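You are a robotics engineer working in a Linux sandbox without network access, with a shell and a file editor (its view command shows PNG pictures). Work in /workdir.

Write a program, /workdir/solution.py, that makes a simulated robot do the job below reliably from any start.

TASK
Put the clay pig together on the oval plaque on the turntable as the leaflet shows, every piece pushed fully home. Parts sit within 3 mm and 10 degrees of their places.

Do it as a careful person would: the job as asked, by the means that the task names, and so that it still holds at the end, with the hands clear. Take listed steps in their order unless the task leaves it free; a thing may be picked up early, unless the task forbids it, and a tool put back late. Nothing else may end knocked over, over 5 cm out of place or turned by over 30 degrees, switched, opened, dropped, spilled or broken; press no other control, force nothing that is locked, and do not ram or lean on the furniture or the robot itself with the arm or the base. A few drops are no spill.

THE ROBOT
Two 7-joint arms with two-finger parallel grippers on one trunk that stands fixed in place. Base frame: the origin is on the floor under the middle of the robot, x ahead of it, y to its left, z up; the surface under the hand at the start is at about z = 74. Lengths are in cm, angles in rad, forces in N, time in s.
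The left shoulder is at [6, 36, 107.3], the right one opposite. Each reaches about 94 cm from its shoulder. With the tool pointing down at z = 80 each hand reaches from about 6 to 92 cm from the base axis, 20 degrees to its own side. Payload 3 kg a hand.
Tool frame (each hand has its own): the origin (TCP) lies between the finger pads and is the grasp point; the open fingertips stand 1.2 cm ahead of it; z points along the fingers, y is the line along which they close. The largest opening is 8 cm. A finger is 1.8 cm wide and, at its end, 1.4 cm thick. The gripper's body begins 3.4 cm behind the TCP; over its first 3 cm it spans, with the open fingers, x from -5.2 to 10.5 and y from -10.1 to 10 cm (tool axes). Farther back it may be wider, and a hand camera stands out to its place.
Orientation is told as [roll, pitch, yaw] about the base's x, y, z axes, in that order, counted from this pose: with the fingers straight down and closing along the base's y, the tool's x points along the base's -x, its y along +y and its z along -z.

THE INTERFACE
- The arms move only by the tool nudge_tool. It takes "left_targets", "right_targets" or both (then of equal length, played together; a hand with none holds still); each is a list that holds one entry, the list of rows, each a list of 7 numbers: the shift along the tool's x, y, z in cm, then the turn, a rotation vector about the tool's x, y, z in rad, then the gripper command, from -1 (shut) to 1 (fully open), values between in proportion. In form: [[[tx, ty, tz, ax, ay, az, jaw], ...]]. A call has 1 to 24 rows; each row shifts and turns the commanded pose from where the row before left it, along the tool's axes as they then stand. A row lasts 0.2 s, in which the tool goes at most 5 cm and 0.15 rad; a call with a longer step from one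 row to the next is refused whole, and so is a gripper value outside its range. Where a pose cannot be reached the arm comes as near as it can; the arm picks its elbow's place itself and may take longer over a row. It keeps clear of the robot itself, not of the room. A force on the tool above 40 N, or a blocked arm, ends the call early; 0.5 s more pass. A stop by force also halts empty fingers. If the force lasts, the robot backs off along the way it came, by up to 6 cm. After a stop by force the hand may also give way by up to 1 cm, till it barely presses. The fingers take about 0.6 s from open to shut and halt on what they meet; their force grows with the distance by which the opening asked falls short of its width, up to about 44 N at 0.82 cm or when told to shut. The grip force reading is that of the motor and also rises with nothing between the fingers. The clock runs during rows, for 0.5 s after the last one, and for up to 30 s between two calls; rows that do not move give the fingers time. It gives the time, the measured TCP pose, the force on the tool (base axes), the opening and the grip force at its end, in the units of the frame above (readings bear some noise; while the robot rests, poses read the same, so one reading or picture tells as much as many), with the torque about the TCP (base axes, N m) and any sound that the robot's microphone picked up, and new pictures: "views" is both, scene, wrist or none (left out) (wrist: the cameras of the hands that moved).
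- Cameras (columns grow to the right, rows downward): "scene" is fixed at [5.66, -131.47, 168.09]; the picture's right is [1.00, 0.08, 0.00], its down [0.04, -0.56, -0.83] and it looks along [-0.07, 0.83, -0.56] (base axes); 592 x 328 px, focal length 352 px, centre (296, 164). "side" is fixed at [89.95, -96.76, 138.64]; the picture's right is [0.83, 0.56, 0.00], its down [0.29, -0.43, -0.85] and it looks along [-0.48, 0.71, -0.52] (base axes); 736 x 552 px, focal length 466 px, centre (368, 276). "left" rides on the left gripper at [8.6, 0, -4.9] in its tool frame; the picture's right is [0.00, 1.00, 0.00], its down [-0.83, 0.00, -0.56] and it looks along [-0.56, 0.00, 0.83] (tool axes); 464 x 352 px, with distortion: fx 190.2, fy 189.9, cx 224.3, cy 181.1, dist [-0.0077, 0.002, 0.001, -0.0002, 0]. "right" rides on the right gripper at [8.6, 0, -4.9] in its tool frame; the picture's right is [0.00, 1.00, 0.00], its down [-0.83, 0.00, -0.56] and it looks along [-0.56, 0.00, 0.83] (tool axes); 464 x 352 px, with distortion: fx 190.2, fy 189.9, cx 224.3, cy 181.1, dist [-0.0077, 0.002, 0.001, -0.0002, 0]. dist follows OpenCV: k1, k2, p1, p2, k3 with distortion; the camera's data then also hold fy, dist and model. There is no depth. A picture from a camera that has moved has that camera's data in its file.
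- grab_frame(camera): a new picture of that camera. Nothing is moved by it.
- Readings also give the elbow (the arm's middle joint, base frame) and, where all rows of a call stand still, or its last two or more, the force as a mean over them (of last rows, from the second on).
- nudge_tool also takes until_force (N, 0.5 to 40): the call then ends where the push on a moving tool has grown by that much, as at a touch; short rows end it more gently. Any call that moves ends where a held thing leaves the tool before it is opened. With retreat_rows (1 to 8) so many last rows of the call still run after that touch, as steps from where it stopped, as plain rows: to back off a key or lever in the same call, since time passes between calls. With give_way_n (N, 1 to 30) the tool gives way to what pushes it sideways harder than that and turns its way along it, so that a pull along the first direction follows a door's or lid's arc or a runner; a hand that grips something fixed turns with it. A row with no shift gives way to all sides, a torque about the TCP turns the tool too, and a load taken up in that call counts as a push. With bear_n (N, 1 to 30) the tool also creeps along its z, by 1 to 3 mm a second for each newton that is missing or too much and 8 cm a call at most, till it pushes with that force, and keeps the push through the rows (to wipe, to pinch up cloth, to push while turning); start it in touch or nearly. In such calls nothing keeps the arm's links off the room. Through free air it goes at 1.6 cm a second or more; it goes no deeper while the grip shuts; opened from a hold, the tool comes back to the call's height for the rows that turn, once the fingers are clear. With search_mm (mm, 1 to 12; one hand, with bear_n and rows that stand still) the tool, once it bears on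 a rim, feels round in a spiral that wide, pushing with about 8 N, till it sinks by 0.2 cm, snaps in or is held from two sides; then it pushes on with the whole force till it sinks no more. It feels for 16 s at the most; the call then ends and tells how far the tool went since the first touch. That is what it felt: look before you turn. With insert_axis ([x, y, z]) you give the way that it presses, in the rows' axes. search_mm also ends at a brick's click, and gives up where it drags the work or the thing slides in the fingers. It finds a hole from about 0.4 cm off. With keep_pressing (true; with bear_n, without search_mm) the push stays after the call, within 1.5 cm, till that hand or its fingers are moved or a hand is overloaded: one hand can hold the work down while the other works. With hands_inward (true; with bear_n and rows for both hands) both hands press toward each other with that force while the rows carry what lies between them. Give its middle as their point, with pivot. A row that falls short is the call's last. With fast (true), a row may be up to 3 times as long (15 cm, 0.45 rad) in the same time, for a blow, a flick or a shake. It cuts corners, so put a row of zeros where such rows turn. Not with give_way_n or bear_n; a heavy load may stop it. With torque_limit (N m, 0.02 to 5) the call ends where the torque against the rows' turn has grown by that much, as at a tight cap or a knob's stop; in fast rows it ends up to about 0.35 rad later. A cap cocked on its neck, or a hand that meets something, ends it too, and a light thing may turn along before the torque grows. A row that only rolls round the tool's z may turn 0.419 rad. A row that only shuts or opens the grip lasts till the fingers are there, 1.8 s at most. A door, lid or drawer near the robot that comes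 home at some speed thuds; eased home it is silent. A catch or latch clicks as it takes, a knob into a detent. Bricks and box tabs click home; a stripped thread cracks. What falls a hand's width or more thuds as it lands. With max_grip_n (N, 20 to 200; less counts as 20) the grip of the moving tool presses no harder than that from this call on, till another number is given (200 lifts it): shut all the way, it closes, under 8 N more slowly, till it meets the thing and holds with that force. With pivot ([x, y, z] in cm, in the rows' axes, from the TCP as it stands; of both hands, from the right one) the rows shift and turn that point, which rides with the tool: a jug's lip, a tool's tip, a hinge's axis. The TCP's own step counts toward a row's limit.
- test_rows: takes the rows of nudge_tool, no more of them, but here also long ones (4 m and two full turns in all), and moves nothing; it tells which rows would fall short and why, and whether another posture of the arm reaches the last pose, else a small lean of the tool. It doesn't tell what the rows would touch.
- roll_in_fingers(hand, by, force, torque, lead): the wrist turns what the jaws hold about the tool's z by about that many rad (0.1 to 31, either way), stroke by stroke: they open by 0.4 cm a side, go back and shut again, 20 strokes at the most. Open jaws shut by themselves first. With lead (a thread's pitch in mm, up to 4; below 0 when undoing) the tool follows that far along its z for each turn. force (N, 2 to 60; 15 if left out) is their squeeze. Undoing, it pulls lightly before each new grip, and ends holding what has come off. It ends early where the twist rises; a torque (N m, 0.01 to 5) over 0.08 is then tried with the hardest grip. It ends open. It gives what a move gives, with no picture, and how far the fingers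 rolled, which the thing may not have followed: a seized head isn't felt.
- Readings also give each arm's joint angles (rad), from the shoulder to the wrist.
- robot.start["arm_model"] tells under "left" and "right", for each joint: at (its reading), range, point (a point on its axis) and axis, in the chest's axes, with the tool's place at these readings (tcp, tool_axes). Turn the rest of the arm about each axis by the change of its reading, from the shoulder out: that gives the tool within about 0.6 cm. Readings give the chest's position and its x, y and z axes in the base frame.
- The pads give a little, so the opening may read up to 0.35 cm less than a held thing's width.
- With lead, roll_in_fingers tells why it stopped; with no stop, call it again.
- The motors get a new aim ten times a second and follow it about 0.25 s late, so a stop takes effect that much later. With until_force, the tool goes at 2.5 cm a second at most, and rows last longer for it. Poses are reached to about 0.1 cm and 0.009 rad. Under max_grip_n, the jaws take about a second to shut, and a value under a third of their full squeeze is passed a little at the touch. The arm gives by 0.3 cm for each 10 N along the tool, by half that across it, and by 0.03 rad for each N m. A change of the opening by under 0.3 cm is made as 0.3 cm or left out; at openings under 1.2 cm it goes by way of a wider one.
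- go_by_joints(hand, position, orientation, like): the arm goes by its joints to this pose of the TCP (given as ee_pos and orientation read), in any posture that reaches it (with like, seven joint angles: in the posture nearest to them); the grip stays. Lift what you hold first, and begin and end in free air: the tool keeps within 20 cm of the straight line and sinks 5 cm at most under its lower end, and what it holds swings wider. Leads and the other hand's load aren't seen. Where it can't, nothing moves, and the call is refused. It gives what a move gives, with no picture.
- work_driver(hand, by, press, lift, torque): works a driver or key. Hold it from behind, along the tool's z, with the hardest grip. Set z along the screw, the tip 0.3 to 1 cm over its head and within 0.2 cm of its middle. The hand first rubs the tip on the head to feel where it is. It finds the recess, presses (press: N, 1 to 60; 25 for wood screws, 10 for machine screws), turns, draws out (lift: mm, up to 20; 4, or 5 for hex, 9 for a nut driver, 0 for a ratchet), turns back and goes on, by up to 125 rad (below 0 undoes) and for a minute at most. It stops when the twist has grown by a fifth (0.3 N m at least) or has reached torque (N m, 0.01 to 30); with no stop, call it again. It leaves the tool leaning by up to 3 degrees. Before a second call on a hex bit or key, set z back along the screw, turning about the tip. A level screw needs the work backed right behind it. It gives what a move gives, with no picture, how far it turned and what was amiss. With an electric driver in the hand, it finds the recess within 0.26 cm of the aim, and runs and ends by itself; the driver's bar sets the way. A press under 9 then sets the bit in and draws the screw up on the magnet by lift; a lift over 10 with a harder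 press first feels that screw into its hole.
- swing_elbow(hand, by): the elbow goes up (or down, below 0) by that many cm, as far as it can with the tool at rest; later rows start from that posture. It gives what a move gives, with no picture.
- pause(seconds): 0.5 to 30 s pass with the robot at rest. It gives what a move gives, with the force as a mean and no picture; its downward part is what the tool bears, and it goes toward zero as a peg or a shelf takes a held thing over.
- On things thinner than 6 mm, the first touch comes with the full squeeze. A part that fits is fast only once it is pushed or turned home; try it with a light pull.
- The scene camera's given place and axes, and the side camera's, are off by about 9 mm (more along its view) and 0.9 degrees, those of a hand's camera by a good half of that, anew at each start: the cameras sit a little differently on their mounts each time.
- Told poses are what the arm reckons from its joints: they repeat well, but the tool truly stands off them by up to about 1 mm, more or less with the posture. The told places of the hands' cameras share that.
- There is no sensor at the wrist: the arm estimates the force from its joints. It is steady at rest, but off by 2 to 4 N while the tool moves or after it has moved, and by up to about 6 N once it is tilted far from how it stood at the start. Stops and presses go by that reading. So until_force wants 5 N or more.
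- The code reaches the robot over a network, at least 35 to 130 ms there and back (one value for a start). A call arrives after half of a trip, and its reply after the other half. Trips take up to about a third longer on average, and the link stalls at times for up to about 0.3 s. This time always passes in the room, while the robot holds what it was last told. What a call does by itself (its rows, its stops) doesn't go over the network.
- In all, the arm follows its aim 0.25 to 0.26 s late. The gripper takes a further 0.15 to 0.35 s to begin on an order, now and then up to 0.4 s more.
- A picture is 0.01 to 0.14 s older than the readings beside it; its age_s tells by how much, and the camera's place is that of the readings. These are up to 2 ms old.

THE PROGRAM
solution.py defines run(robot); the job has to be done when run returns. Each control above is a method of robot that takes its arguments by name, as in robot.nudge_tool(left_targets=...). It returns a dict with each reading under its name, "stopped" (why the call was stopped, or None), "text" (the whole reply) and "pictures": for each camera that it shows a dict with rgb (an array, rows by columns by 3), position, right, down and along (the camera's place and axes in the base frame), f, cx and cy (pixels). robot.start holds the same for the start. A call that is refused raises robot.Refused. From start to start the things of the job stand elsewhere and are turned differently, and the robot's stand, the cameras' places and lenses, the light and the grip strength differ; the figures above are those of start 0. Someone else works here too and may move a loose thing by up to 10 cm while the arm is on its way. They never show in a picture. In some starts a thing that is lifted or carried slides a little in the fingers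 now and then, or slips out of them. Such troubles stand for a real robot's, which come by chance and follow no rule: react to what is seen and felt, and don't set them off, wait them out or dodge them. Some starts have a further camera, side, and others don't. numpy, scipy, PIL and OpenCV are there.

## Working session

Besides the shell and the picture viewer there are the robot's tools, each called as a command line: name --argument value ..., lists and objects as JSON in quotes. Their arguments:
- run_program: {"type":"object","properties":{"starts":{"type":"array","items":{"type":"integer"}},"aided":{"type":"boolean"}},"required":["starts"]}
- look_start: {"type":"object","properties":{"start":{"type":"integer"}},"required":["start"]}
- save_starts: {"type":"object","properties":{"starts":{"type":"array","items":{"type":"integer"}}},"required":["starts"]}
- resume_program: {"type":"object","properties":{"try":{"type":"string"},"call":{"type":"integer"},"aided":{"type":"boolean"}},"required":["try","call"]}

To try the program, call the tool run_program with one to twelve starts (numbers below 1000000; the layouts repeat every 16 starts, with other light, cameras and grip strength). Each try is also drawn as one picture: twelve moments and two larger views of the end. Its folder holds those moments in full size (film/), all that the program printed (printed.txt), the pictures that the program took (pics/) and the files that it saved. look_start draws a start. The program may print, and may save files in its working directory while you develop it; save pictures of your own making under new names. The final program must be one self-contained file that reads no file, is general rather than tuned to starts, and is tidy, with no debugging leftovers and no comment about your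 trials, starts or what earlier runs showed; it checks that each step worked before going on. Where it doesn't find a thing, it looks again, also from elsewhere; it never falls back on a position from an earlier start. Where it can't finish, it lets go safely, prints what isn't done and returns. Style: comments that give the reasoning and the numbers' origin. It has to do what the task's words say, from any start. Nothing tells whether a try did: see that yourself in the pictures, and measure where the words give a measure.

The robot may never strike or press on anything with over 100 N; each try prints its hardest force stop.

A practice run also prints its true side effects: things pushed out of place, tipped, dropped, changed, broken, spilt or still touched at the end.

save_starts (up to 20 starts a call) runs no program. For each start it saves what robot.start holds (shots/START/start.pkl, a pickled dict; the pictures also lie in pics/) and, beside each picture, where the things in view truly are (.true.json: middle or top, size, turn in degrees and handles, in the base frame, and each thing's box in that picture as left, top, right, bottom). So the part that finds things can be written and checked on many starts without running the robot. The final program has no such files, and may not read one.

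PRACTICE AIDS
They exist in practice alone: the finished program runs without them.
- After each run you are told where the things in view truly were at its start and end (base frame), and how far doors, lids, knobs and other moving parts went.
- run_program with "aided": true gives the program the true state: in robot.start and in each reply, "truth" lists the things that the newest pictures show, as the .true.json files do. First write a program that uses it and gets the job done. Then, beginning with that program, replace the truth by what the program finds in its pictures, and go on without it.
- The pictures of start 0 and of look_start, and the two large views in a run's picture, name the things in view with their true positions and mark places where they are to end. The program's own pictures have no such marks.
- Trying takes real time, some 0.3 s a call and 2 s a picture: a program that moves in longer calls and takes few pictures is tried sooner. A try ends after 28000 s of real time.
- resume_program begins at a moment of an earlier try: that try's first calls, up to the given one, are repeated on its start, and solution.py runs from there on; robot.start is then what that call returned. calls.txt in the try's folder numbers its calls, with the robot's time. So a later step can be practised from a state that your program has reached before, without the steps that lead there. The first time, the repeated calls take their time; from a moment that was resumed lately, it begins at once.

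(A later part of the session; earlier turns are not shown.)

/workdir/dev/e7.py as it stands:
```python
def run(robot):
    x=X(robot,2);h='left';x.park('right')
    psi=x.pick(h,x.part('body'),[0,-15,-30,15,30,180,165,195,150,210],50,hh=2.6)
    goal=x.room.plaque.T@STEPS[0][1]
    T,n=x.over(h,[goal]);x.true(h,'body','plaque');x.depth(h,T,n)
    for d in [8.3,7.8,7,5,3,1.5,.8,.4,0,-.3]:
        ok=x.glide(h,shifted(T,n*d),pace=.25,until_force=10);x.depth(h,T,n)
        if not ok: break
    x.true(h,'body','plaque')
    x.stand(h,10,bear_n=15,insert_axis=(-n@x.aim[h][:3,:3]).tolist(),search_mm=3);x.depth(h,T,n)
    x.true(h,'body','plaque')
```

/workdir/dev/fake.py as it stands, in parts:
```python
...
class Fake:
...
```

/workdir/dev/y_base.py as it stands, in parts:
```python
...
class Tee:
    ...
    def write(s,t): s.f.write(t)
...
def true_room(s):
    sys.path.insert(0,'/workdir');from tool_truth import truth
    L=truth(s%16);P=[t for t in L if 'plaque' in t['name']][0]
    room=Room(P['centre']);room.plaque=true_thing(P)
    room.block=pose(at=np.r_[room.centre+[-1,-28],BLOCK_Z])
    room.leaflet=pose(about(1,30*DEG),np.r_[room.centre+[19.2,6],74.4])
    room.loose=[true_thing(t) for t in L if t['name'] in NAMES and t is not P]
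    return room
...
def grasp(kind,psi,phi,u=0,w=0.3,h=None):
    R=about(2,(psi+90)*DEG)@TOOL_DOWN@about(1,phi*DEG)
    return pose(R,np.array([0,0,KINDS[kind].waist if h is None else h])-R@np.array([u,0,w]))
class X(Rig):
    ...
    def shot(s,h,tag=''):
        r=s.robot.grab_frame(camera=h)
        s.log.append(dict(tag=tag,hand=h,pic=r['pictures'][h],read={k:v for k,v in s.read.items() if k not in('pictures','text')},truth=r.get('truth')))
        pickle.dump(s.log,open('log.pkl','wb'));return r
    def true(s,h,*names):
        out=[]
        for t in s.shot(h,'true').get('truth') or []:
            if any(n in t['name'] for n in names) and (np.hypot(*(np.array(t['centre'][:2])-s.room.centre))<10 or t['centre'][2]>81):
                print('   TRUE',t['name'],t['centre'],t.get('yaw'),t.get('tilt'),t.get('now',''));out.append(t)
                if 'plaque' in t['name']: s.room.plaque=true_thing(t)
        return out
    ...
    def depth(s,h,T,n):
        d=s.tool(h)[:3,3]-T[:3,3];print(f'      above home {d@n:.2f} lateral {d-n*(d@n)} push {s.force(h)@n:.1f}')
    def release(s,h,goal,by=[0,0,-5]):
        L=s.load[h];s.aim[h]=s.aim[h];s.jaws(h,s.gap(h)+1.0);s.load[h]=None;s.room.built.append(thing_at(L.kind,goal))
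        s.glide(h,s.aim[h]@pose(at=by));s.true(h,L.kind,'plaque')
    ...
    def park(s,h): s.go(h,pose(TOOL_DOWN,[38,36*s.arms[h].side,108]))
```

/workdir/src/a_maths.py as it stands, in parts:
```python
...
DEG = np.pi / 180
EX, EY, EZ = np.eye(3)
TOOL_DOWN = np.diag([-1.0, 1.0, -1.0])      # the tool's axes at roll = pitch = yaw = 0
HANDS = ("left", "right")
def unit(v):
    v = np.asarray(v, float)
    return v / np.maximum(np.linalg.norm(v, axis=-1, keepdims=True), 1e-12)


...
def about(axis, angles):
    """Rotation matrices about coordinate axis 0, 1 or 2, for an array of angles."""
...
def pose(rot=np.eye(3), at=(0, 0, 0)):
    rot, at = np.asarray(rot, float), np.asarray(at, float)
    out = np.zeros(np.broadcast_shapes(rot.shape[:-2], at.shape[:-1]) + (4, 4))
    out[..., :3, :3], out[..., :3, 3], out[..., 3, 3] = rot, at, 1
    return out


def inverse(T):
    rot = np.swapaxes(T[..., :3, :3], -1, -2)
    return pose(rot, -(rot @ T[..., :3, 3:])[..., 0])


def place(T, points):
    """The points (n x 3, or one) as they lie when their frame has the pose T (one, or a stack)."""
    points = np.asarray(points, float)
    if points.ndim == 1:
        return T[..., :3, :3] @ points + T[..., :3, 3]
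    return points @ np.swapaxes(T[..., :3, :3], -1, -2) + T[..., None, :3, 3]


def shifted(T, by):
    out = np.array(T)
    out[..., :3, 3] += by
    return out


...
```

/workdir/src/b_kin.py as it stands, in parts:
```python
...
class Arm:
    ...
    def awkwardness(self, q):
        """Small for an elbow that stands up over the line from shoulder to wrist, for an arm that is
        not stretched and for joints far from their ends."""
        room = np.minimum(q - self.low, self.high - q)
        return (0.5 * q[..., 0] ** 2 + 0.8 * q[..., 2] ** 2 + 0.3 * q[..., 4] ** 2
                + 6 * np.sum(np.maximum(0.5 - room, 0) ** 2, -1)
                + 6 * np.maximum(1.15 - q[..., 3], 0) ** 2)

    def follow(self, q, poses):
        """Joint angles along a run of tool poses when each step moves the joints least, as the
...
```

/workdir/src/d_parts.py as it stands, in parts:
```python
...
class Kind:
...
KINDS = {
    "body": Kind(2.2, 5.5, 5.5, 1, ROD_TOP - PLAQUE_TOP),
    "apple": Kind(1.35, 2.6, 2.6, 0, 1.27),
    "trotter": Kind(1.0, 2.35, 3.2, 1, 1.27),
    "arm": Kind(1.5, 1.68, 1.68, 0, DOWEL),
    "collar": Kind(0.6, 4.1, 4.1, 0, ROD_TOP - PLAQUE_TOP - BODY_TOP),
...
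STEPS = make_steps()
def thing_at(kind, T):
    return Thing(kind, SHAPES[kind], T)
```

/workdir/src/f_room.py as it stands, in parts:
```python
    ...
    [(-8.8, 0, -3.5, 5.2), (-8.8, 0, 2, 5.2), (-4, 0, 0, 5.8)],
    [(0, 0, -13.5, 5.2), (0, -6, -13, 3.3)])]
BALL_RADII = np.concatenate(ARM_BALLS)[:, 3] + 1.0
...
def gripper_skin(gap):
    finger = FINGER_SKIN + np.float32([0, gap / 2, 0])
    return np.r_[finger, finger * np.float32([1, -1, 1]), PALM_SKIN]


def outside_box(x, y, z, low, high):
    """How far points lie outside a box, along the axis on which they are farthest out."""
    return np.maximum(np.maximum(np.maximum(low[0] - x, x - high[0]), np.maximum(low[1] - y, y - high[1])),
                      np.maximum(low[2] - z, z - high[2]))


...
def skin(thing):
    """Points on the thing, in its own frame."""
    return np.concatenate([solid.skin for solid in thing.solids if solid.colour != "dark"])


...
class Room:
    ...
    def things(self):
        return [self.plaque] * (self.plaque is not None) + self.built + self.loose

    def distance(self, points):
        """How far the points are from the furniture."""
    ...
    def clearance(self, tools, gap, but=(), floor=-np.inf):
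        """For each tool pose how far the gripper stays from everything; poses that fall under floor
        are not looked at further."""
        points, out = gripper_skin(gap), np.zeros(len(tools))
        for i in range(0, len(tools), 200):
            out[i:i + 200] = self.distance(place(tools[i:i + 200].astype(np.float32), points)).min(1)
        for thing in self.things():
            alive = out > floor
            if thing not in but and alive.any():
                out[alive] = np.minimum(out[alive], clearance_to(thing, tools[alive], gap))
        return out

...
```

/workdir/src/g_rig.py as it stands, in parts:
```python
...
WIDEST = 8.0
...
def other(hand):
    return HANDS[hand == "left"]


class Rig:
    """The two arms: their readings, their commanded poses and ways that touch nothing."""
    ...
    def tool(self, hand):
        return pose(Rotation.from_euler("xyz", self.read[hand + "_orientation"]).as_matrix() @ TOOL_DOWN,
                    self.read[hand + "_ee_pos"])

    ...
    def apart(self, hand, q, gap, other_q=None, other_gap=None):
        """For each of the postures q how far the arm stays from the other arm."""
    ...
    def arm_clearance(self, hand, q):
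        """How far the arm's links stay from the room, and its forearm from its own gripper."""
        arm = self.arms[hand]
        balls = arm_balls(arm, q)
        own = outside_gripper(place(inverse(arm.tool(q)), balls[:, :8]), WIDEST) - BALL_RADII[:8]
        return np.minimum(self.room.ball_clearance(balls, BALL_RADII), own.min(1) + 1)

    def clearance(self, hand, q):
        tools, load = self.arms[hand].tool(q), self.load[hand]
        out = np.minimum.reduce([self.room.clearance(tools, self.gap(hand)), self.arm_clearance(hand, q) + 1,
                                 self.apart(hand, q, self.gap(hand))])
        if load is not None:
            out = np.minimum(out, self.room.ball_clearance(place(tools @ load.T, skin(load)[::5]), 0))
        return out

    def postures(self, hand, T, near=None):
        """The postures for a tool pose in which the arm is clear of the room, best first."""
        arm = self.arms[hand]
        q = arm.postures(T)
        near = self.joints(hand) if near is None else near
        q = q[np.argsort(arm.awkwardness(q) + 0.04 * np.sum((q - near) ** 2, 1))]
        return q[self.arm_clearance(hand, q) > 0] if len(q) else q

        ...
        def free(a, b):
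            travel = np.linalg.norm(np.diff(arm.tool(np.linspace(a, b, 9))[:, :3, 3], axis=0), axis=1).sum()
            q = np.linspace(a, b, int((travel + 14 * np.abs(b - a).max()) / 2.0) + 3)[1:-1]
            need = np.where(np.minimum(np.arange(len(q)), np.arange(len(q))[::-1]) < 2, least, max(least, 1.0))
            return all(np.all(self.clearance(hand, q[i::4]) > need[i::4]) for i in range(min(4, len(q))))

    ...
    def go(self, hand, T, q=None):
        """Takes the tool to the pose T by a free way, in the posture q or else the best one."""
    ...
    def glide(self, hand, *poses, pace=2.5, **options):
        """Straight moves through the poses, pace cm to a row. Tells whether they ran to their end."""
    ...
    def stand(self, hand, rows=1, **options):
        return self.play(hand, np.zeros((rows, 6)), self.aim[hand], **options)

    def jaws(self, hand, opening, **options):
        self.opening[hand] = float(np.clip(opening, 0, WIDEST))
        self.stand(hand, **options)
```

```bash
cd /workdir; sed -i 's/\[0,-15,-30,15,30,180,165,195,150,210\]/list(range(0,360,5))/' dev/e7.py; ./build_x e7; time ./fakerun 2
```

```text
#1    2.7 r go_by  -> [38.0, -36.0, 108.0] F[0, 0, 0] M[0, 0, 0] g8.0/0 
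best (np.float64(-1.2999753075305291), np.int64(12)) clear 0.3691376724405142 [-0.05  0.98  0.27  1.45  0.62  1.18  0.82] of 4
#2    3.4 l nudge 1r [0. 0. 0.] j7.0  -> [59.88, 16.67, 115.4] F[0, 0, 0] M[0, 0, 0] g7.0/0 
#3    6.6 l go_by  -> [69.13, 16.52, 80.86] F[0, 0, 0] M[0, 0, 0] g7.0/0 
#4    7.9 l nudge 4r [0. 0. 5.] j7.0  -> [67.2, 13.21, 77.64] F[0, 0, 0] M[0, 0, 0] g7.0/0 
#6    8.6 l nudge 1r [0. 0. 0.] j0.0  -> [67.2, 13.21, 77.64] F[0, 0, 0] M[0, 0, 0] g0.0/0 
#8    9.9 l nudge 4r [ 6.13  0.   -5.14] j0.0  -> [67.2, 13.2, 85.64] F[0, 0, 0] M[0, 0, 0] g0.0/0 Traceback (most recent call last):
  File "<string>", line 3, in <module>
    try: run(Fake(2))
         ~~~^^^^^^^^^
  File "<string>", line 981, in run
  File "<string>", line 967, in over
  File "<string>", line 954, in best
IndexError: list index out of range

real	0m0.768s
user	0m0.854s
sys	0m0.077s
```

```bash
cd /workdir; cat > src/h_plan.py <<'E'
# ----------------------------------------------------------------------------------------------
# Choosing grips
# ----------------------------------------------------------------------------------------------
PAD_MIDDLE = 0.35           # along the tool's z: a pad runs from 0.5 cm behind the TCP to the tip
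SLACKS = (1.6, 0.7)         # how much wider than a part the fingers open: with room, and without
LET_GO = 0.8                # and how much wider to let go of it


@dataclass
class Reach:
    """A tool pose, the pose from which a straight move leads there, and the posture at that one."""
    T: np.ndarray
    entry: np.ndarray
    q: np.ndarray
    opening: float
    run: np.ndarray         # the postures on the way in
    cost: float


def grip_table(kind):
    """Ways to grip a part. The fingers close across its axis. A style is the tool's lean against
    that axis and the spot on the pads that meets the waist; each style goes round the axis.
    Returns the tool's poses in the part's frame [style, azimuth], the width at each azimuth and
    a cost that grows as the contact nears the pad's edge."""
    size = KINDS[kind]
    if kind in ("ear", "trotter"):                      # an oval turns unless it is gripped square
        azimuths = np.arange(4) * 90 * DEG
    else:
        azimuths = np.arange(36) * 10 * DEG
    leans = np.arange(-172.5, 181, 7.5) * DEG
    if kind in ("body", "head"):
        leans = leans[np.abs(leans) < 61 * DEG]
    spots = [(0, PAD_MIDDLE), (0, 0.72)] + [(u, w) for u in (-0.3, 0.3) for w in (0.55,)] \
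        + [(u, w) for u in (-0.52, 0.52) for w in (0.82,)]
    lean, u, w = np.array([(a, *spot) for a in leans for spot in spots if spot[0] * np.sin(a) <= 0]).T
    rot = about(2, azimuths + np.pi / 2) @ TOOL_DOWN @ about(1, lean)[:, None]
    tools = pose(rot, size.waist * EZ - (rot @ np.c_[u, 0 * u, w][:, None, :, None])[..., 0])
    widths = np.hypot(size.width * np.cos(azimuths), size.depth * np.sin(azimuths))
    edge = np.minimum(0.9 - np.abs(u), 1.2 - w)
    cost = 4 * (0.85 - edge) + 0.5 * np.abs(lean)
    return tools, widths, cost[:, None] + (widths > size.width + 0.1) * 2.0


def tightness(clearance):
    """The cost of passing that near to something."""
    return np.where(clearance > 0.05, 4 * np.exp(-np.maximum(clearance, 0) / 0.35), np.inf)


def clearances(room, tools, gaps, but=()):
    """Room.clearance for a table of poses with an opening to each column."""
    out = np.zeros(tools.shape[:2])
    for gap in np.unique(gaps.round(2)):
        columns = gaps.round(2) == gap
        some = tools[:, columns].reshape(-1, 4, 4)
        rough = room.distance(place(some, gripper_skin(gap)[::23])).min(1)
        rough[rough > 0] = room.clearance(some[rough > 0], gap, but, floor=0)
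        out[:, columns] = rough.reshape(len(tools), -1)
    return out


def posture_costs(arm, tools, wanted):
    """How awkward the best posture is for each of the wanted poses; infinite for the rest."""
    out = np.full(wanted.shape, np.inf)
    for index in zip(*np.nonzero(wanted)):
        q = arm.postures(tools[index], 40)
        if len(q):
            out[index] = arm.awkwardness(q).min()
    return out


def find_reach(rig, hand, T, ways, opening, but=(), avoid=None):
    """The best way in to the pose T, of the given shifts from it; None if none is free. The arm
    also keeps away from the other arm's postures in avoid, given as (postures, opening)."""
    arm, shares = rig.arms[hand], np.array([1, 0.7, 0.4, 0.2, 0])[:, None]
    lines = [pose(T[:3, :3], T[:3, 3] + shares * by) for by in ways]
    room = np.array([rig.room.clearance(line, opening, but) for line in lines])
    costs = tightness(room).mean(1) + tightness(room[:, 0] - 0.6)
    for i in np.argsort(costs)[:np.isfinite(costs).sum()]:
        choice = rig.postures(hand, lines[i][0])
        for q in choice[::max(1, len(choice) // 8)][:5]:
            run = arm.follow(q, lines[i])
            if run is None or rig.arm_clearance(hand, run).min() <= 0:
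                continue
            if avoid is None or all(rig.apart(hand, run[::2], opening, p, avoid[1]).min() > 0.8 for p in avoid[0]):
                return Reach(T, lines[i][0], q, opening, run, costs[i] + arm.awkwardness(run).max())
    return None


def ways_from_table(T):
    back = -T[:3, 2]
    return [5.5 * EZ, 5.5 * back, 5.5 * unit(EZ + back)]


@dataclass
class Plan:
    hand: str
    part: Thing
    pick: Reach
    seat: Reach
    goal: np.ndarray        # the part's pose at the end, of those that look alike
    cost: float


def plan_move(rig, part, goal, stroke, hands=HANDS):
    """The cheapest way to pick the part up and set it down at the goal with one grip, or None."""
    size, room = KINDS[part.kind], rig.room
    grips, widths, grip_cost = grip_table(part.kind)
    picks, seats = part.T @ grips, goal @ grips
    seat_cost = tightness(clearances(room, seats, widths + LET_GO, [part]))
    by_slack = np.array([tightness(clearances(room, picks, widths + slack, [part])) + 0.8 * i
                         for i, slack in enumerate(SLACKS)])
    pick_cost = by_slack.min(0) + grip_cost
    # From one azimuth at the pick, the part's symmetry leads to these at the seat.
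    count = len(widths)
    offsets = np.arange(0, count, count // (size.turns or count))
    partners = (np.arange(count)[:, None] + offsets) % count
    seat_wanted = np.isfinite(seat_cost) & np.isfinite(pick_cost)[:, partners].any(2)
    pick_wanted = np.isfinite(pick_cost) & np.isfinite(seat_cost)[:, partners].any(2)
    options = []
    for hand in hands:
        first = pick_cost + posture_costs(rig.arms[hand], picks, pick_wanted)
        second = seat_cost + posture_costs(rig.arms[hand], seats, seat_wanted)
        total = first[:, :, None] + second[:, partners]
        options += [(total[s, a, k], hand, s, a, partners[a, k]) for s, a, k in np.argwhere(np.isfinite(total))]
    best, picked, seated = None, {}, {}
    for rough, hand, s, a, b in sorted(options):
        if best is not None and (rough > best.cost or len(picked) + len(seated) > 40):
            break
        if (hand, s, a) not in picked:
            opening = min(WIDEST, widths[a] + SLACKS[by_slack[:, s, a].argmin()])
            picked[hand, s, a] = find_reach(rig, hand, picks[s, a], ways_from_table(picks[s, a]), opening, [part])
        if picked[hand, s, a] and (hand, s, b) not in seated:
            seated[hand, s, b] = find_reach(rig, hand, seats[s, b], [(stroke + 2.5) * goal[:3, 2]],
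                                            widths[b] + LET_GO, [part])
        pick, seat = picked[hand, s, a], seated.get((hand, s, b))
        if pick and seat:
            cost = max(rough, pick.cost + seat.cost + pick_cost[s, a] + seat_cost[s, b])
            if best is None or cost < best.cost:
                best = Plan(hand, part, pick, seat, seats[s, b] @ inverse(grips[s, a]), cost)
    return best


E
cat > dev/plan_all.py <<'E'
import glob,sys
for f in sorted(glob.glob('/workdir/src/[a-h]_*.py')): exec(open(f).read())
exec(open('/workdir/dev/y_base.py').read());exec(open('/workdir/dev/fake.py').read())
def desc(p):
    G=inverse(p.part.T)@p.pick.T;ax=G[2,:3];c=place(inverse(G),KINDS[p.part.kind].waist*EZ)
    el=lambda T:f"el{np.degrees(np.arcsin(-T[2,2])):3.0f} az{np.degrees(np.arctan2(T[1,2],T[0,2])):4.0f} cam{np.degrees(np.arctan2(T[1,0],T[0,0])):4.0f}"
    return f"{p.hand[0]} {p.cost:5.1f} phi {np.degrees(np.arctan2(ax[0],-ax[2])):4.0f} uw {c[0]:5.2f} {c[2]:4.2f} op {p.pick.opening:.1f} pick {el(p.pick.T)} {p.pick.cost:4.1f} seat {el(p.seat.T)} {p.seat.cost:4.1f}"
if __name__=='__main__':
  for s in map(int,sys.argv[1:]):
    rig=Rig(Fake(s));room=rig.room=true_room(s);print('--',s)
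    for kind,goal in STEPS:
        t=time.time();goal=room.plaque.T@goal;parts=[p for p in room.loose if p.kind==kind]
        if not parts: print(kind,'missing');continue
        plans=[p for p in [plan_move(rig,p,goal,KINDS[kind].stroke) for p in parts] if p]
        p=min(plans,key=lambda p:p.cost) if plans else None
        part=p.part if p else parts[0]
        print(f"{kind:8s}{time.time()-t:4.1f}s tilt {np.degrees(np.arccos(part.T[2,2])):3.0f}",desc(p) if p else f'NONE {part.T[:2,3]-room.centre}')
        room.loose.remove(part);room.built.append(thing_at(kind,goal))
E
cd /tmp/fk; python3 /workdir/dev/plan_all.py 2 0
```

```text
-- 2
body     1.8s tilt   0 NONE [ 7. 23.]
apple    1.4s tilt   0 r   3.3 phi    0 uw  0.52 0.82 op 4.2 pick el 90 az   0 cam -86  0.4 seat el 90 az   0 cam 110  0.4
trotter  0.1s tilt   0 NONE [14.4 16.1]
trotter  0.0s tilt 180 NONE [20.3 26.8]
arm      1.0s tilt  89 r   8.7 phi  -75 uw  0.52 0.82 op 3.3 pick el 76 az  65 cam  65  0.9 seat el 72 az -76 cam  50  0.7
arm      0.4s tilt  89 NONE [-11.78 -38.59]
collar   1.5s tilt   0 l   6.0 phi    0 uw -0.52 0.82 op 5.7 pick el 90 az   0 cam 111  0.6 seat el 90 az   0 cam  20  0.4
tail     0.3s tilt  90 NONE [-15.25 -35.05]
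head     2.0s tilt   0 l   0.6 phi    0 uw  0.00 0.35 op 6.9 pick el 90 az   0 cam-150  0.1 seat el 90 az   0 cam-150  0.3
snout    2.0s tilt   0 r   5.5 phi   45 uw -0.52 0.82 op 3.9 pick el 45 az 144 cam 144  0.2 seat el 64 az  16 cam 172  0.8
ear      0.3s tilt  90 r  10.4 phi   90 uw -0.52 0.82 op 3.7 pick el 90 az  94 cam-176  0.6 seat el  0 az  -0 cam -90  3.6
ear      0.1s tilt  90 NONE [-11.21 -22.88]
hat      1.7s tilt   0 r   4.9 phi    0 uw  0.52 0.82 op 3.4 pick el 90 az   0 cam 179  0.1 seat el 90 az   0 cam -90  0.7
-- 0
body     1.4s tilt   0 NONE [ 7. 23.]
apple    1.6s tilt   0 l   2.9 phi    0 uw  0.30 0.55 op 4.2 pick el 90 az   0 cam 165  0.2 seat el 90 az   0 cam  50  0.6
trotter  0.2s tilt   0 l   4.3 phi    0 uw  0.52 0.82 op 4.0 pick el 90 az   0 cam 151  0.2 seat el 90 az   0 cam  -0  0.6
trotter  0.0s tilt   0 NONE [14.6  8.4]
arm      2.6s tilt   0 r   3.6 phi   30 uw -0.30 0.55 op 3.3 pick el 60 az-122 cam-122  0.3 seat el 55 az  41 cam-128  0.6
arm      0.5s tilt  89 r   9.2 phi  -75 uw  0.52 0.82 op 2.4 pick el 76 az-124 cam-124  0.9 seat el 78 az 105 cam -48  0.8
collar   1.2s tilt   0 l   6.5 phi    7 uw -0.52 0.82 op 5.7 pick el 82 az-124 cam-124  0.8 seat el 82 az  90 cam  90  0.4
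tail     0.2s tilt  90 NONE [16.02 -3.38]
head     2.0s tilt   0 l   0.5 phi    0 uw  0.00 0.35 op 6.9 pick el 90 az   0 cam 180  0.1 seat el 90 az   0 cam 180  0.2
snout    1.1s tilt 180 NONE [-13.9 -22.8]
ear      0.3s tilt  90 r  10.0 phi  -90 uw  0.52 0.82 op 3.7 pick el 90 az-163 cam 107  0.9 seat el  0 az   0 cam  90  2.9
ear      0.2s tilt  90 r   9.7 phi  -90 uw  0.52 0.82 op 3.7 pick el 90 az -56 cam-146  0.6 seat el -0 az  -0 cam -90  3.0
hat      1.7s tilt   0 r   4.9 phi    0 uw -0.52 0.82 op 3.4 pick el 90 az   0 cam 170  0.1 seat el 90 az   0 cam -90  0.7
```

```bash
cd /workdir; python3 - <<'E'
s=open('src/h_plan.py').read()
s=s.replace("""    spots = [(0, PAD_MIDDLE), (0, 0.72)] + [(u, w) for u in (-0.3, 0.3) for w in (0.55,)] \\
        + [(u, w) for u in (-0.52, 0.52) for w in (0.82,)]
    lean, u, w = np.array([(a, *spot) for a in leans for spot in spots if spot[0] * np.sin(a) <= 0]).T
""","""    spots = [(0, PAD_MIDDLE), (0, 0.62), (0, 0.8), (0.3, 0.62), (-0.3, 0.62), (0.52, 0.82), (-0.52, 0.82)]
    lean, u, w = np.array([(a, *spot) for a in leans for spot in spots]).T
""")
s=s.replace("    cost = 4 * (0.85 - edge) + 0.5 * np.abs(lean)","    cost = 4 * (0.85 - edge) + 0.5 * np.abs(lean) + np.abs(u)")
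open('src/h_plan.py','w').write(s)
s=open('src/d_parts.py').read()
s=s.replace('Kind(2.2, 5.5','Kind(2.9, 5.5')
open('src/d_parts.py','w').write(s)
E
cd /tmp/fk; python3 /workdir/dev/plan_all.py 2 0
```

```text
-- 2
body     5.1s tilt   0 NONE [ 7. 23.]
apple    1.6s tilt   0 l   3.3 phi    0 uw  0.00 0.62 op 4.2 pick el 90 az   0 cam -36  0.4 seat el 90 az   0 cam  50  0.7
trotter  0.1s tilt   0 NONE [14.4 16.1]
trotter  0.1s tilt 180 NONE [20.3 26.8]
arm      1.5s tilt  89 r   9.2 phi  -75 uw  0.52 0.82 op 3.3 pick el 76 az  65 cam  65  0.9 seat el 72 az -76 cam  50  0.7
arm      0.5s tilt  89 NONE [-11.78 -38.59]
collar   1.8s tilt   0 l   6.1 phi    0 uw  0.00 0.80 op 5.7 pick el 90 az   0 cam  11  0.6 seat el 90 az   0 cam -10  0.4
tail     0.4s tilt  90 NONE [-15.25 -35.05]
head     3.0s tilt   0 l   0.6 phi    0 uw  0.00 0.35 op 6.9 pick el 90 az   0 cam-150  0.1 seat el 90 az   0 cam-150  0.3
snout    2.8s tilt   0 r   5.8 phi    0 uw  0.00 0.80 op 3.9 pick el 90 az   0 cam 114  0.1 seat el 20 az   0 cam -68  2.2
ear      0.5s tilt  90 r  10.9 phi   90 uw -0.52 0.82 op 3.7 pick el 90 az  94 cam-176  0.6 seat el  0 az  -0 cam -90  3.6
ear      0.2s tilt  90 NONE [-11.21 -22.88]
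hat      2.5s tilt   0 r   4.9 phi    0 uw  0.00 0.80 op 3.4 pick el 90 az   0 cam 179  0.1 seat el 90 az   0 cam -90  0.7
-- 0
body     4.2s tilt   0 NONE [ 7. 23.]
apple    2.2s tilt   0 l   2.8 phi    0 uw  0.00 0.62 op 4.2 pick el 90 az   0 cam  15  0.2 seat el 90 az   0 cam  50  0.6
trotter  0.3s tilt   0 l   4.8 phi    0 uw  0.52 0.82 op 4.0 pick el 90 az   0 cam 151  0.2 seat el 90 az   0 cam  -0  0.6
trotter  0.1s tilt   0 NONE [14.6  8.4]
arm      4.4s tilt   0 r   3.8 phi   30 uw -0.30 0.62 op 3.3 pick el 60 az-112 cam-112  0.4 seat el 55 az  41 cam-128  0.5
arm      0.7s tilt  89 r   9.3 phi  -68 uw -0.00 0.80 op 2.4 pick el 69 az-124 cam-124  1.0 seat el 77 az-146 cam -41  0.5
collar   1.5s tilt   0 l   7.1 phi    7 uw -0.52 0.82 op 5.7 pick el 82 az-124 cam-124  0.8 seat el 82 az  90 cam  90  0.4
tail     0.4s tilt  90 NONE [16.02 -3.38]
head     2.9s tilt   0 l   0.5 phi    0 uw  0.00 0.35 op 6.9 pick el 90 az   0 cam 180  0.1 seat el 90 az   0 cam 180  0.2
snout    1.7s tilt 180 NONE [-13.9 -22.8]
ear      0.4s tilt  90 r  10.5 phi  -90 uw  0.52 0.82 op 3.7 pick el 90 az-163 cam 107  0.9 seat el  0 az   0 cam  90  2.9
ear      0.3s tilt  90 r  10.3 phi  -90 uw  0.52 0.82 op 3.7 pick el 90 az -56 cam-146  0.6 seat el -0 az  -0 cam -90  3.0
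hat      2.6s tilt   0 r   5.0 phi    0 uw  0.00 0.80 op 3.4 pick el 90 az   0 cam  -0  0.1 seat el 90 az   0 cam -90  0.7
```

```bash
cd /workdir; cat > /tmp/t.py <<'E'
__name__='x';exec(open('/workdir/dev/plan_all.py').read())
s=2;rig=Rig(Fake(s));room=rig.room=true_room(s)
part=[p for p in room.loose if p.kind=='body'][0];goal=room.plaque.T@STEPS[0][1]
for phi in(30,37.5,45,52.5,60):
    G=np.array([grasp('body',a,phi,0,.35) for a in range(0,360,10)])
    print(phi,'pick',room.clearance(part.T@G,6.3,[part]).round(1).tolist()[::1]);print('  seat',room.clearance(goal@G,6.3,[part]).round(1).tolist())
    print('  ik',[len(rig.postures('left',T)) for T in goal@G])
E
python3 /tmp/t.py | sed 's/, / /g'
```

```text
30 pick [0.6 0.3 0.0 0.2 1.3 1.7 1.3 1.1 1.5 1.7 1.5 1.1 1.3 1.7 1.1 0.2 -0.3 -0.5 -0.5 -0.5 -0.3 0.2 0.6 1.3 1.3 1.3 1.3 1.3 1.3 0.4 -0.3 -0.3 -0.5 -0.5 -0.5 0.1]
  seat [-0.5 -0.5 -0.5 -0.6 -0.6 -0.6 -0.6 -0.5 -0.5 -0.5 -0.5 -0.5 -0.6 -0.6 -0.6 -0.6 -0.5 -0.5 -0.5 -0.5 -0.5 -0.6 -0.6 -0.6 -0.6 -0.5 -0.5 -0.5 -0.5 -0.5 -0.6 -0.6 -0.6 -0.6 -0.5 -0.5]
  ik [0 13 16 18 21 23 22 22 20 16 20 22 24 23 29 34 50 53 51 48 44 40 36 32 31 27 24 18 0 0 0 0 0 0 0 0]
37.5 pick [0.8 0.1 -0.4 -0.2 0.7 1.3 1.1 0.7 0.8 1.0 0.8 0.7 1.0 1.3 0.7 -0.2 -0.4 -0.3 -0.3 -0.3 -0.3 -0.3 0.2 0.4 0.2 0.4 0.3 0.2 0.6 -0.3 -0.3 -0.3 -0.3 -0.3 -0.3 0.1]
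  seat [-0.1 -0.1 -0.1 -0.2 -0.2 -0.2 -0.2 -0.1 -0.1 -0.1 -0.1 -0.1 -0.2 -0.2 -0.2 -0.2 -0.1 -0.1 -0.1 -0.1 -0.1 -0.2 -0.2 -0.2 -0.2 -0.1 -0.1 -0.1 -0.1 -0.1 -0.2 -0.2 -0.2 -0.2 -0.1 -0.1]
  ik [0 0 0 0 0 0 0 0 0 0 0 0 0 0 0 0 0 0 0 0 0 0 0 0 0 0 0 0 0 0 0 0 0 0 0 0]
45 pick [1.0 -0.1 -0.7 -0.7 0.2 0.6 0.8 0.0 0.0 0.1 -0.0 0.1 0.8 0.6 0.2 -0.7 -0.7 -0.5 -0.5 -0.5 -0.5 -0.5 -0.3 0.1 -0.0 0.1 -0.0 -0.0 0.1 -0.3 -0.5 -0.5 -0.5 -0.5 -0.4 -0.1]
  seat [0.3 0.3 0.3 0.2 0.2 0.2 0.2 0.3 0.3 0.3 0.3 0.3 0.2 0.2 0.2 0.2 0.3 0.3 0.3 0.3 0.3 0.2 0.2 0.2 0.2 0.3 0.3 0.3 0.3 0.3 0.2 0.2 0.2 0.2 0.3 0.3]
  ik [0 0 0 0 0 0 0 0 0 0 0 0 0 0 0 0 0 0 0 0 0 0 0 0 0 0 0 0 0 0 0 0 0 0 0 0]
52.5 pick [0.9 -0.3 -1.1 -1.1 -0.4 -0.2 0.3 -0.5 -1.0 -1.0 -0.9 -0.5 0.4 -0.2 -0.5 -1.1 -1.1 -0.4 -0.4 -0.4 -0.4 -0.4 -0.4 -0.4 0.1 0.1 0.1 0.1 -0.4 -0.4 -0.4 -0.4 -0.4 -0.4 -0.4 0.0]
  seat [0.7 0.7 0.6 0.6 0.6 0.6 0.5 0.6 0.7 0.7 0.7 0.6 0.6 0.6 0.6 0.6 0.6 0.7 0.7 0.7 0.6 0.6 0.6 0.6 0.5 0.6 0.7 0.7 0.7 0.6 0.5 0.6 0.6 0.6 0.6 0.7]
  ik [0 0 0 0 0 0 0 0 0 0 0 0 0 0 0 0 0 0 0 0 0 0 0 0 0 0 0 0 0 0 0 0 0 0 0 0]
60 pick [0.4 -0.5 -1.2 -1.2 -1.2 -1.0 -0.5 -0.9 -1.7 -1.7 -1.7 -0.9 -0.5 -1.0 -1.1 -1.2 -1.2 -0.5 -0.5 -0.5 -0.5 -0.5 -0.5 -0.5 -0.5 -0.5 -0.5 -0.5 -0.5 -0.5 -0.5 -1.0 -1.2 -1.1 -0.5 0.2]
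  seat [0.9 1.1 1.0 1.0 0.9 0.6 0.3 0.4 0.4 0.3 0.3 0.3 0.4 0.3 0.3 0.3 0.3 0.4 0.3 0.3 0.3 0.3 0.3 0.3 0.3 0.2 0.1 0.3 0.4 0.3 0.3 0.6 0.9 1.0 0.8 0.9]
  ik [0 0 0 0 0 0 0 0 0 0 0 0 0 0 0 0 0 0 0 0 0 0 0 0 0 0 0 0 0 0 0 0 0 0 0 0]
```

```bash
cd /workdir; python3 - <<'E'
s=open('src/f_room.py').read()
s=s.replace("""        for thing in self.things():
            points = place(thing.T, skin(thing))
            out = np.minimum(out, outside_box(*np.moveaxis(centres, -1, 0), points.min(0), points.max(0)))
        return (out - radii).min(-1)
""","""        bounds = [place(thing.T, solid.points) for thing in self.things() for solid in thing.solids
                  if solid.colour != "dark"]
        if bounds:
            low, high = np.array([(p.min(0), p.max(0)) for p in bounds]).swapaxes(0, 1)
            beyond = np.maximum(np.maximum(low - centres[..., None, :], centres[..., None, :] - high), 0)
            out = np.minimum(out, np.linalg.norm(beyond, axis=-1).min(-1))
        return (out - radii).min(-1)
""")
s=s.replace("[(0, 0, -13.5, 5.2), (0, -6, -13, 3.3)]","[(0, 0, -14, 4.6), (0, -6, -13, 3.0)]")
open('src/f_room.py','w').write(s)
E
cd /tmp/fk; python3 /workdir/dev/plan_all.py 2 0 5
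```

```text
-- 2
body     1.7s tilt   0 l   4.1 phi   45 uw  0.00 0.35 op 7.1 pick el 45 az-120 cam-120  0.4 seat el 45 az-120 cam-120  0.8
apple    1.7s tilt   0 l   3.3 phi    0 uw  0.00 0.62 op 4.2 pick el 90 az   0 cam -36  0.4 seat el 90 az   0 cam  50  0.7
trotter  0.1s tilt   0 NONE [14.4 16.1]
trotter  0.1s tilt 180 NONE [20.3 26.8]
arm      1.6s tilt  89 r   9.2 phi  -75 uw  0.52 0.82 op 3.3 pick el 76 az  65 cam  65  0.9 seat el 72 az -76 cam  50  0.7
arm      0.6s tilt  89 NONE [-11.78 -38.59]
collar   1.9s tilt   0 l   6.1 phi    0 uw  0.00 0.80 op 5.7 pick el 90 az   0 cam  11  0.6 seat el 90 az   0 cam -10  0.4
tail     0.4s tilt  90 NONE [-15.25 -35.05]
head     3.0s tilt   0 l   0.6 phi    0 uw  0.00 0.35 op 6.9 pick el 90 az   0 cam-150  0.1 seat el 90 az   0 cam-150  0.3
snout    2.9s tilt   0 r   5.8 phi    0 uw  0.00 0.80 op 3.9 pick el 90 az   0 cam 114  0.1 seat el 20 az   0 cam -68  2.2
ear      0.5s tilt  90 r  10.9 phi   90 uw -0.52 0.82 op 3.7 pick el 90 az  94 cam-176  0.6 seat el  0 az  -0 cam -90  3.6
ear      0.2s tilt  90 NONE [-11.21 -22.88]
hat      2.5s tilt   0 r   4.9 phi    0 uw  0.00 0.80 op 3.4 pick el 90 az   0 cam 179  0.1 seat el 90 az   0 cam -90  0.7
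-- 0
body     1.1s tilt   0 l   4.0 phi   45 uw  0.00 0.35 op 7.1 pick el 45 az-120 cam-120  0.3 seat el 45 az-120 cam-120  0.8
apple    2.3s tilt   0 l   2.8 phi    0 uw  0.00 0.62 op 4.2 pick el 90 az   0 cam  15  0.2 seat el 90 az   0 cam  50  0.6
trotter  0.3s tilt   0 l   4.8 phi    0 uw  0.52 0.82 op 4.0 pick el 90 az   0 cam 151  0.2 seat el 90 az   0 cam  -0  0.6
trotter  0.1s tilt   0 NONE [14.6  8.4]
arm      3.1s tilt   0 l   2.6 phi    0 uw  0.00 0.35 op 3.3 pick el 90 az   0 cam-172  0.6 seat el 26 az  46 cam  60  1.1
arm      0.8s tilt  89 r   9.3 phi  -68 uw -0.00 0.80 op 2.4 pick el 69 az-124 cam-124  1.0 seat el 77 az-146 cam -41  0.5
collar   1.7s tilt   0 l   7.1 phi    7 uw -0.52 0.82 op 5.7 pick el 82 az-124 cam-124  0.8 seat el 82 az  90 cam  90  0.4
tail     0.4s tilt  90 NONE [16.02 -3.38]
head     3.0s tilt   0 l   0.5 phi    0 uw  0.00 0.35 op 6.9 pick el 90 az   0 cam 180  0.1 seat el 90 az   0 cam 180  0.2
snout    1.8s tilt 180 NONE [-13.9 -22.8]
ear      0.4s tilt  90 r  10.5 phi  -90 uw  0.52 0.82 op 3.7 pick el 90 az-163 cam 107  0.9 seat el  0 az   0 cam  90  2.9
ear      0.2s tilt  90 r  10.3 phi  -90 uw  0.52 0.82 op 3.7 pick el 90 az -56 cam-146  0.6 seat el -0 az  -0 cam -90  3.0
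hat      2.6s tilt   0 r   5.0 phi    0 uw  0.00 0.80 op 3.4 pick el 90 az   0 cam  -0  0.1 seat el 90 az   0 cam -90  0.7
-- 5
body     1.1s tilt   0 l   4.1 phi   45 uw  0.00 0.35 op 7.1 pick el 45 az-120 cam-120  0.4 seat el 45 az-120 cam-120  0.8
apple    2.0s tilt   0 l   3.2 phi    0 uw  0.00 0.62 op 4.2 pick el 90 az   0 cam 110  0.2 seat el 90 az   0 cam  50  0.9
trotter  0.2s tilt   0 NONE [-14.2  14. ]
trotter  0.1s tilt   0 NONE [10.8 13.5]
arm      1.7s tilt  89 r   7.9 phi   68 uw -0.00 0.80 op 3.3 pick el 69 az 104 cam -76  0.8 seat el 77 az 146 cam-139  0.5
arm      0.9s tilt  89 r   8.3 phi  -68 uw -0.00 0.80 op 3.3 pick el 69 az  22 cam  22  1.3 seat el 77 az-146 cam -41  0.5
collar   1.7s tilt   0 l   6.1 phi    0 uw  0.00 0.80 op 5.7 pick el 90 az   0 cam-130  0.6 seat el 90 az   0 cam  90  0.4
tail     0.4s tilt  90 NONE [ 11.21 -33.08]
head     2.9s tilt   0 l   0.6 phi    0 uw  0.00 0.35 op 6.9 pick el 90 az   0 cam  80  0.1 seat el 90 az   0 cam  80  0.3
snout    2.5s tilt   0 l   5.8 phi    0 uw  0.00 0.80 op 3.9 pick el 90 az   0 cam-152  0.5 seat el 20 az   0 cam  27  1.9
ear      0.3s tilt  90 NONE [-10.72 -22.35]
ear      0.2s tilt  90 NONE [  9.13 -21.74]
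hat      2.4s tilt   0 r   4.9 phi    0 uw  0.00 0.80 op 3.4 pick el 90 az   0 cam -88  0.1 seat el 90 az   0 cam -90  0.7
```

```bash
cd /workdir; sed -i 's/\[a-g\]/[a-h]/' build_x; cat >> dev/y_base.py <<'E'
    def fetch(s,step,hands=HANDS,part=None,**kw):
        kind,goal=STEPS[step];goal=s.room.plaque.T@goal
        plans=[p for p in [plan_move(s,p,goal,KINDS[kind].stroke,hands) for p in ([part] if part else s.room.loose) if p.kind==kind] if p]
        p=min(plans,key=lambda p:p.cost);h=p.hand;G=inverse(p.part.T)@p.pick.T
        print('==',kind,h,'phi',np.degrees(np.arctan2(G[2,0],-G[2,2])).round())
        if np.abs(s.tool(other(h))[1,3])<33: s.park(other(h))
        s.jaws(h,p.pick.opening);s.go(h,p.pick.entry,p.pick.q);s.glide(h,p.pick.T,pace=1.5);s.shot(h,'open');s.jaws(h,0,**kw);s.shot(h,'shut')
        s.room.loose.remove(p.part);s.load[h]=thing_at(kind,inverse(G));s.glide(h,p.pick.entry,shifted(p.pick.entry,4*EZ));s.true(h,kind)
        return p
    def bring(s,p,off=.4):
        h=p.hand;n=p.goal[:3,2];s.go(h,p.seat.entry,p.seat.q);s.glide(h,shifted(p.seat.T,n*(KINDS[p.part.kind].stroke+off)),pace=1)
        s.true(h,p.part.kind,'plaque');s.depth(h,p.seat.T,n);return h,p.seat.T,n
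    def creep(s,h,T,n,ds,limit=12):
        for d in ds:
            ok=s.glide(h,shifted(T,n*d),pace=.15,until_force=limit);s.depth(h,T,n)
            if not ok: break
    def bear(s,h,T,n,f,rows=10,**kw):
        s.stand(h,rows,bear_n=f,insert_axis=(-n@s.aim[h][:3,:3]).tolist(),**kw);s.depth(h,T,n)
E
cat > dev/e7.py <<'E'
def run(robot):
    x=X(robot,0);x.park('right')
    p=x.fetch(0);h,T,n=x.bring(p)
    x.creep(h,T,n,[8.4,8,7,5,3,1.5,.8,.4,0,-.3]);x.true(h,'body','plaque')
    x.bear(h,T,n,15,search_mm=3);x.true(h,'body','plaque')
    x.release(h,p.goal)
    for st in(1,2):
        p=x.fetch(st);h,T,n=x.bring(p)
        x.creep(h,T,n,[1.1,.8,.5,.2,0,-.3]);x.true(h,p.part.kind,'plaque')
        x.bear(h,T,n,15,search_mm=3);x.true(h,p.part.kind,'plaque')
        x.release(h,p.goal)
E
./build_x e7; ./fakerun 0 3
```

```text
      above home -0.30 lateral [0. 0. 0.] push 0.0
#80  101.4 l nudge 1r [0. 0. 0.] j1.0  -> [60.96, -2.62, 83.74] F[0, 0, 0] M[0, 0, 0] g1.0/0 
#81  102.5 l nudge 3r [ 0.  0. -5.] j1.0  -> [60.93, -2.61, 88.74] F[0, 0, 0] M[0, 0, 0] g1.0/0 
```

run_program --starts '[0]' --aided true

```text
start 0: the program ran to its end; ended at 145 s after 82 calls; force stops 0; side effects: none; picture: runs/010_start0/film.png
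truly, at the start (base frame, cm): clay arm middle [47.9, -26.5, 76.0], turned -102.0 degrees; clay arm middle [75.4, -32.4, 75.7], turned 146.0 degrees; curly clay tail middle [80.6, -3.2, 75.6], turned -109.0 degrees; clay pig body middle [72.1, 23.0, 77.6], turned -90.0 degrees; clay collar middle [73.7, 15.0, 75.4], turned 116.0 degrees; clay snout middle [51.2, -22.8, 76.2], turned 179.0 degrees; pointed clay hat middle [52.6, -29.5, 76.9], turned -30.0 degrees; clay ear middle [76.0, -39.6, 75.5], turned 124.0 degrees; clay ear middle [75.7, -36.0, 75.5], turned 17.0 degrees; clay pig head middle [72.1, 34.0, 77.2], turned -90.0 degrees; clay trotter middle [56.5, 40.8, 75.9], turned 61.0 degrees; clay trotter middle [79.7, 8.4, 75.9], turned -107.0 degrees; clay apple middle [79.7, 37.9, 76.1], turned 115.0 degrees; oval clay plaque middle [65.1, 0.0, 85.9], turned -90.0 degrees; figure turntable plate middle [65.1, 0.0, 80.3], turned to 0.0 degrees (shut 0.0, open 360.0); dowel block middle [64.1, -28.0, 75.8], turned -90.0 degrees
truly, at the end (base frame, cm): clay arm middle [47.9, -26.5, 76.0], turned -102.0 degrees; clay arm middle [75.4, -32.4, 75.7], turned 146.0 degrees; curly clay tail middle [80.6, -3.2, 75.6], turned -108.0 degrees; clay pig body middle [66.3, -0.5, 85.0], turned -88.0 degrees; clay snout middle [51.2, -22.8, 76.2], turned 179.0 degrees; pointed clay hat middle [52.6, -29.5, 76.9], turned -30.0 degrees; clay ear middle [76.0, -39.6, 75.5], turned 125.0 degrees; clay ear middle [75.7, -36.0, 75.5], turned 17.0 degrees; clay pig head middle [72.2, 34.0, 77.2], turned -90.0 degrees; clay trotter middle [61.7, -3.1, 83.3], turned -92.0 degrees; clay trotter middle [79.7, 8.4, 75.9], turned -107.0 degrees; clay apple middle [65.3, -6.2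, 83.5], turned 148.0 degrees; oval clay plaque middle [65.2, -0.4, 85.9], turned -89.0 degrees; figure turntable plate middle [65.1, 0.0, 80.3], turned to -1.5 degrees (shut 0.0, open 360.0); figure turntable middle [65.1, 0.0, 77.1], turned -90.0 degrees; figure ware board middle [65.1, 0.0, 74.4], turned -90.0 degrees
truly, parts that move: figure turntable plate turns from 0 (shut) to 360 (open) degrees: 0 at the start, -4.5 to 0.1 on the way, -1.5 at the end
```

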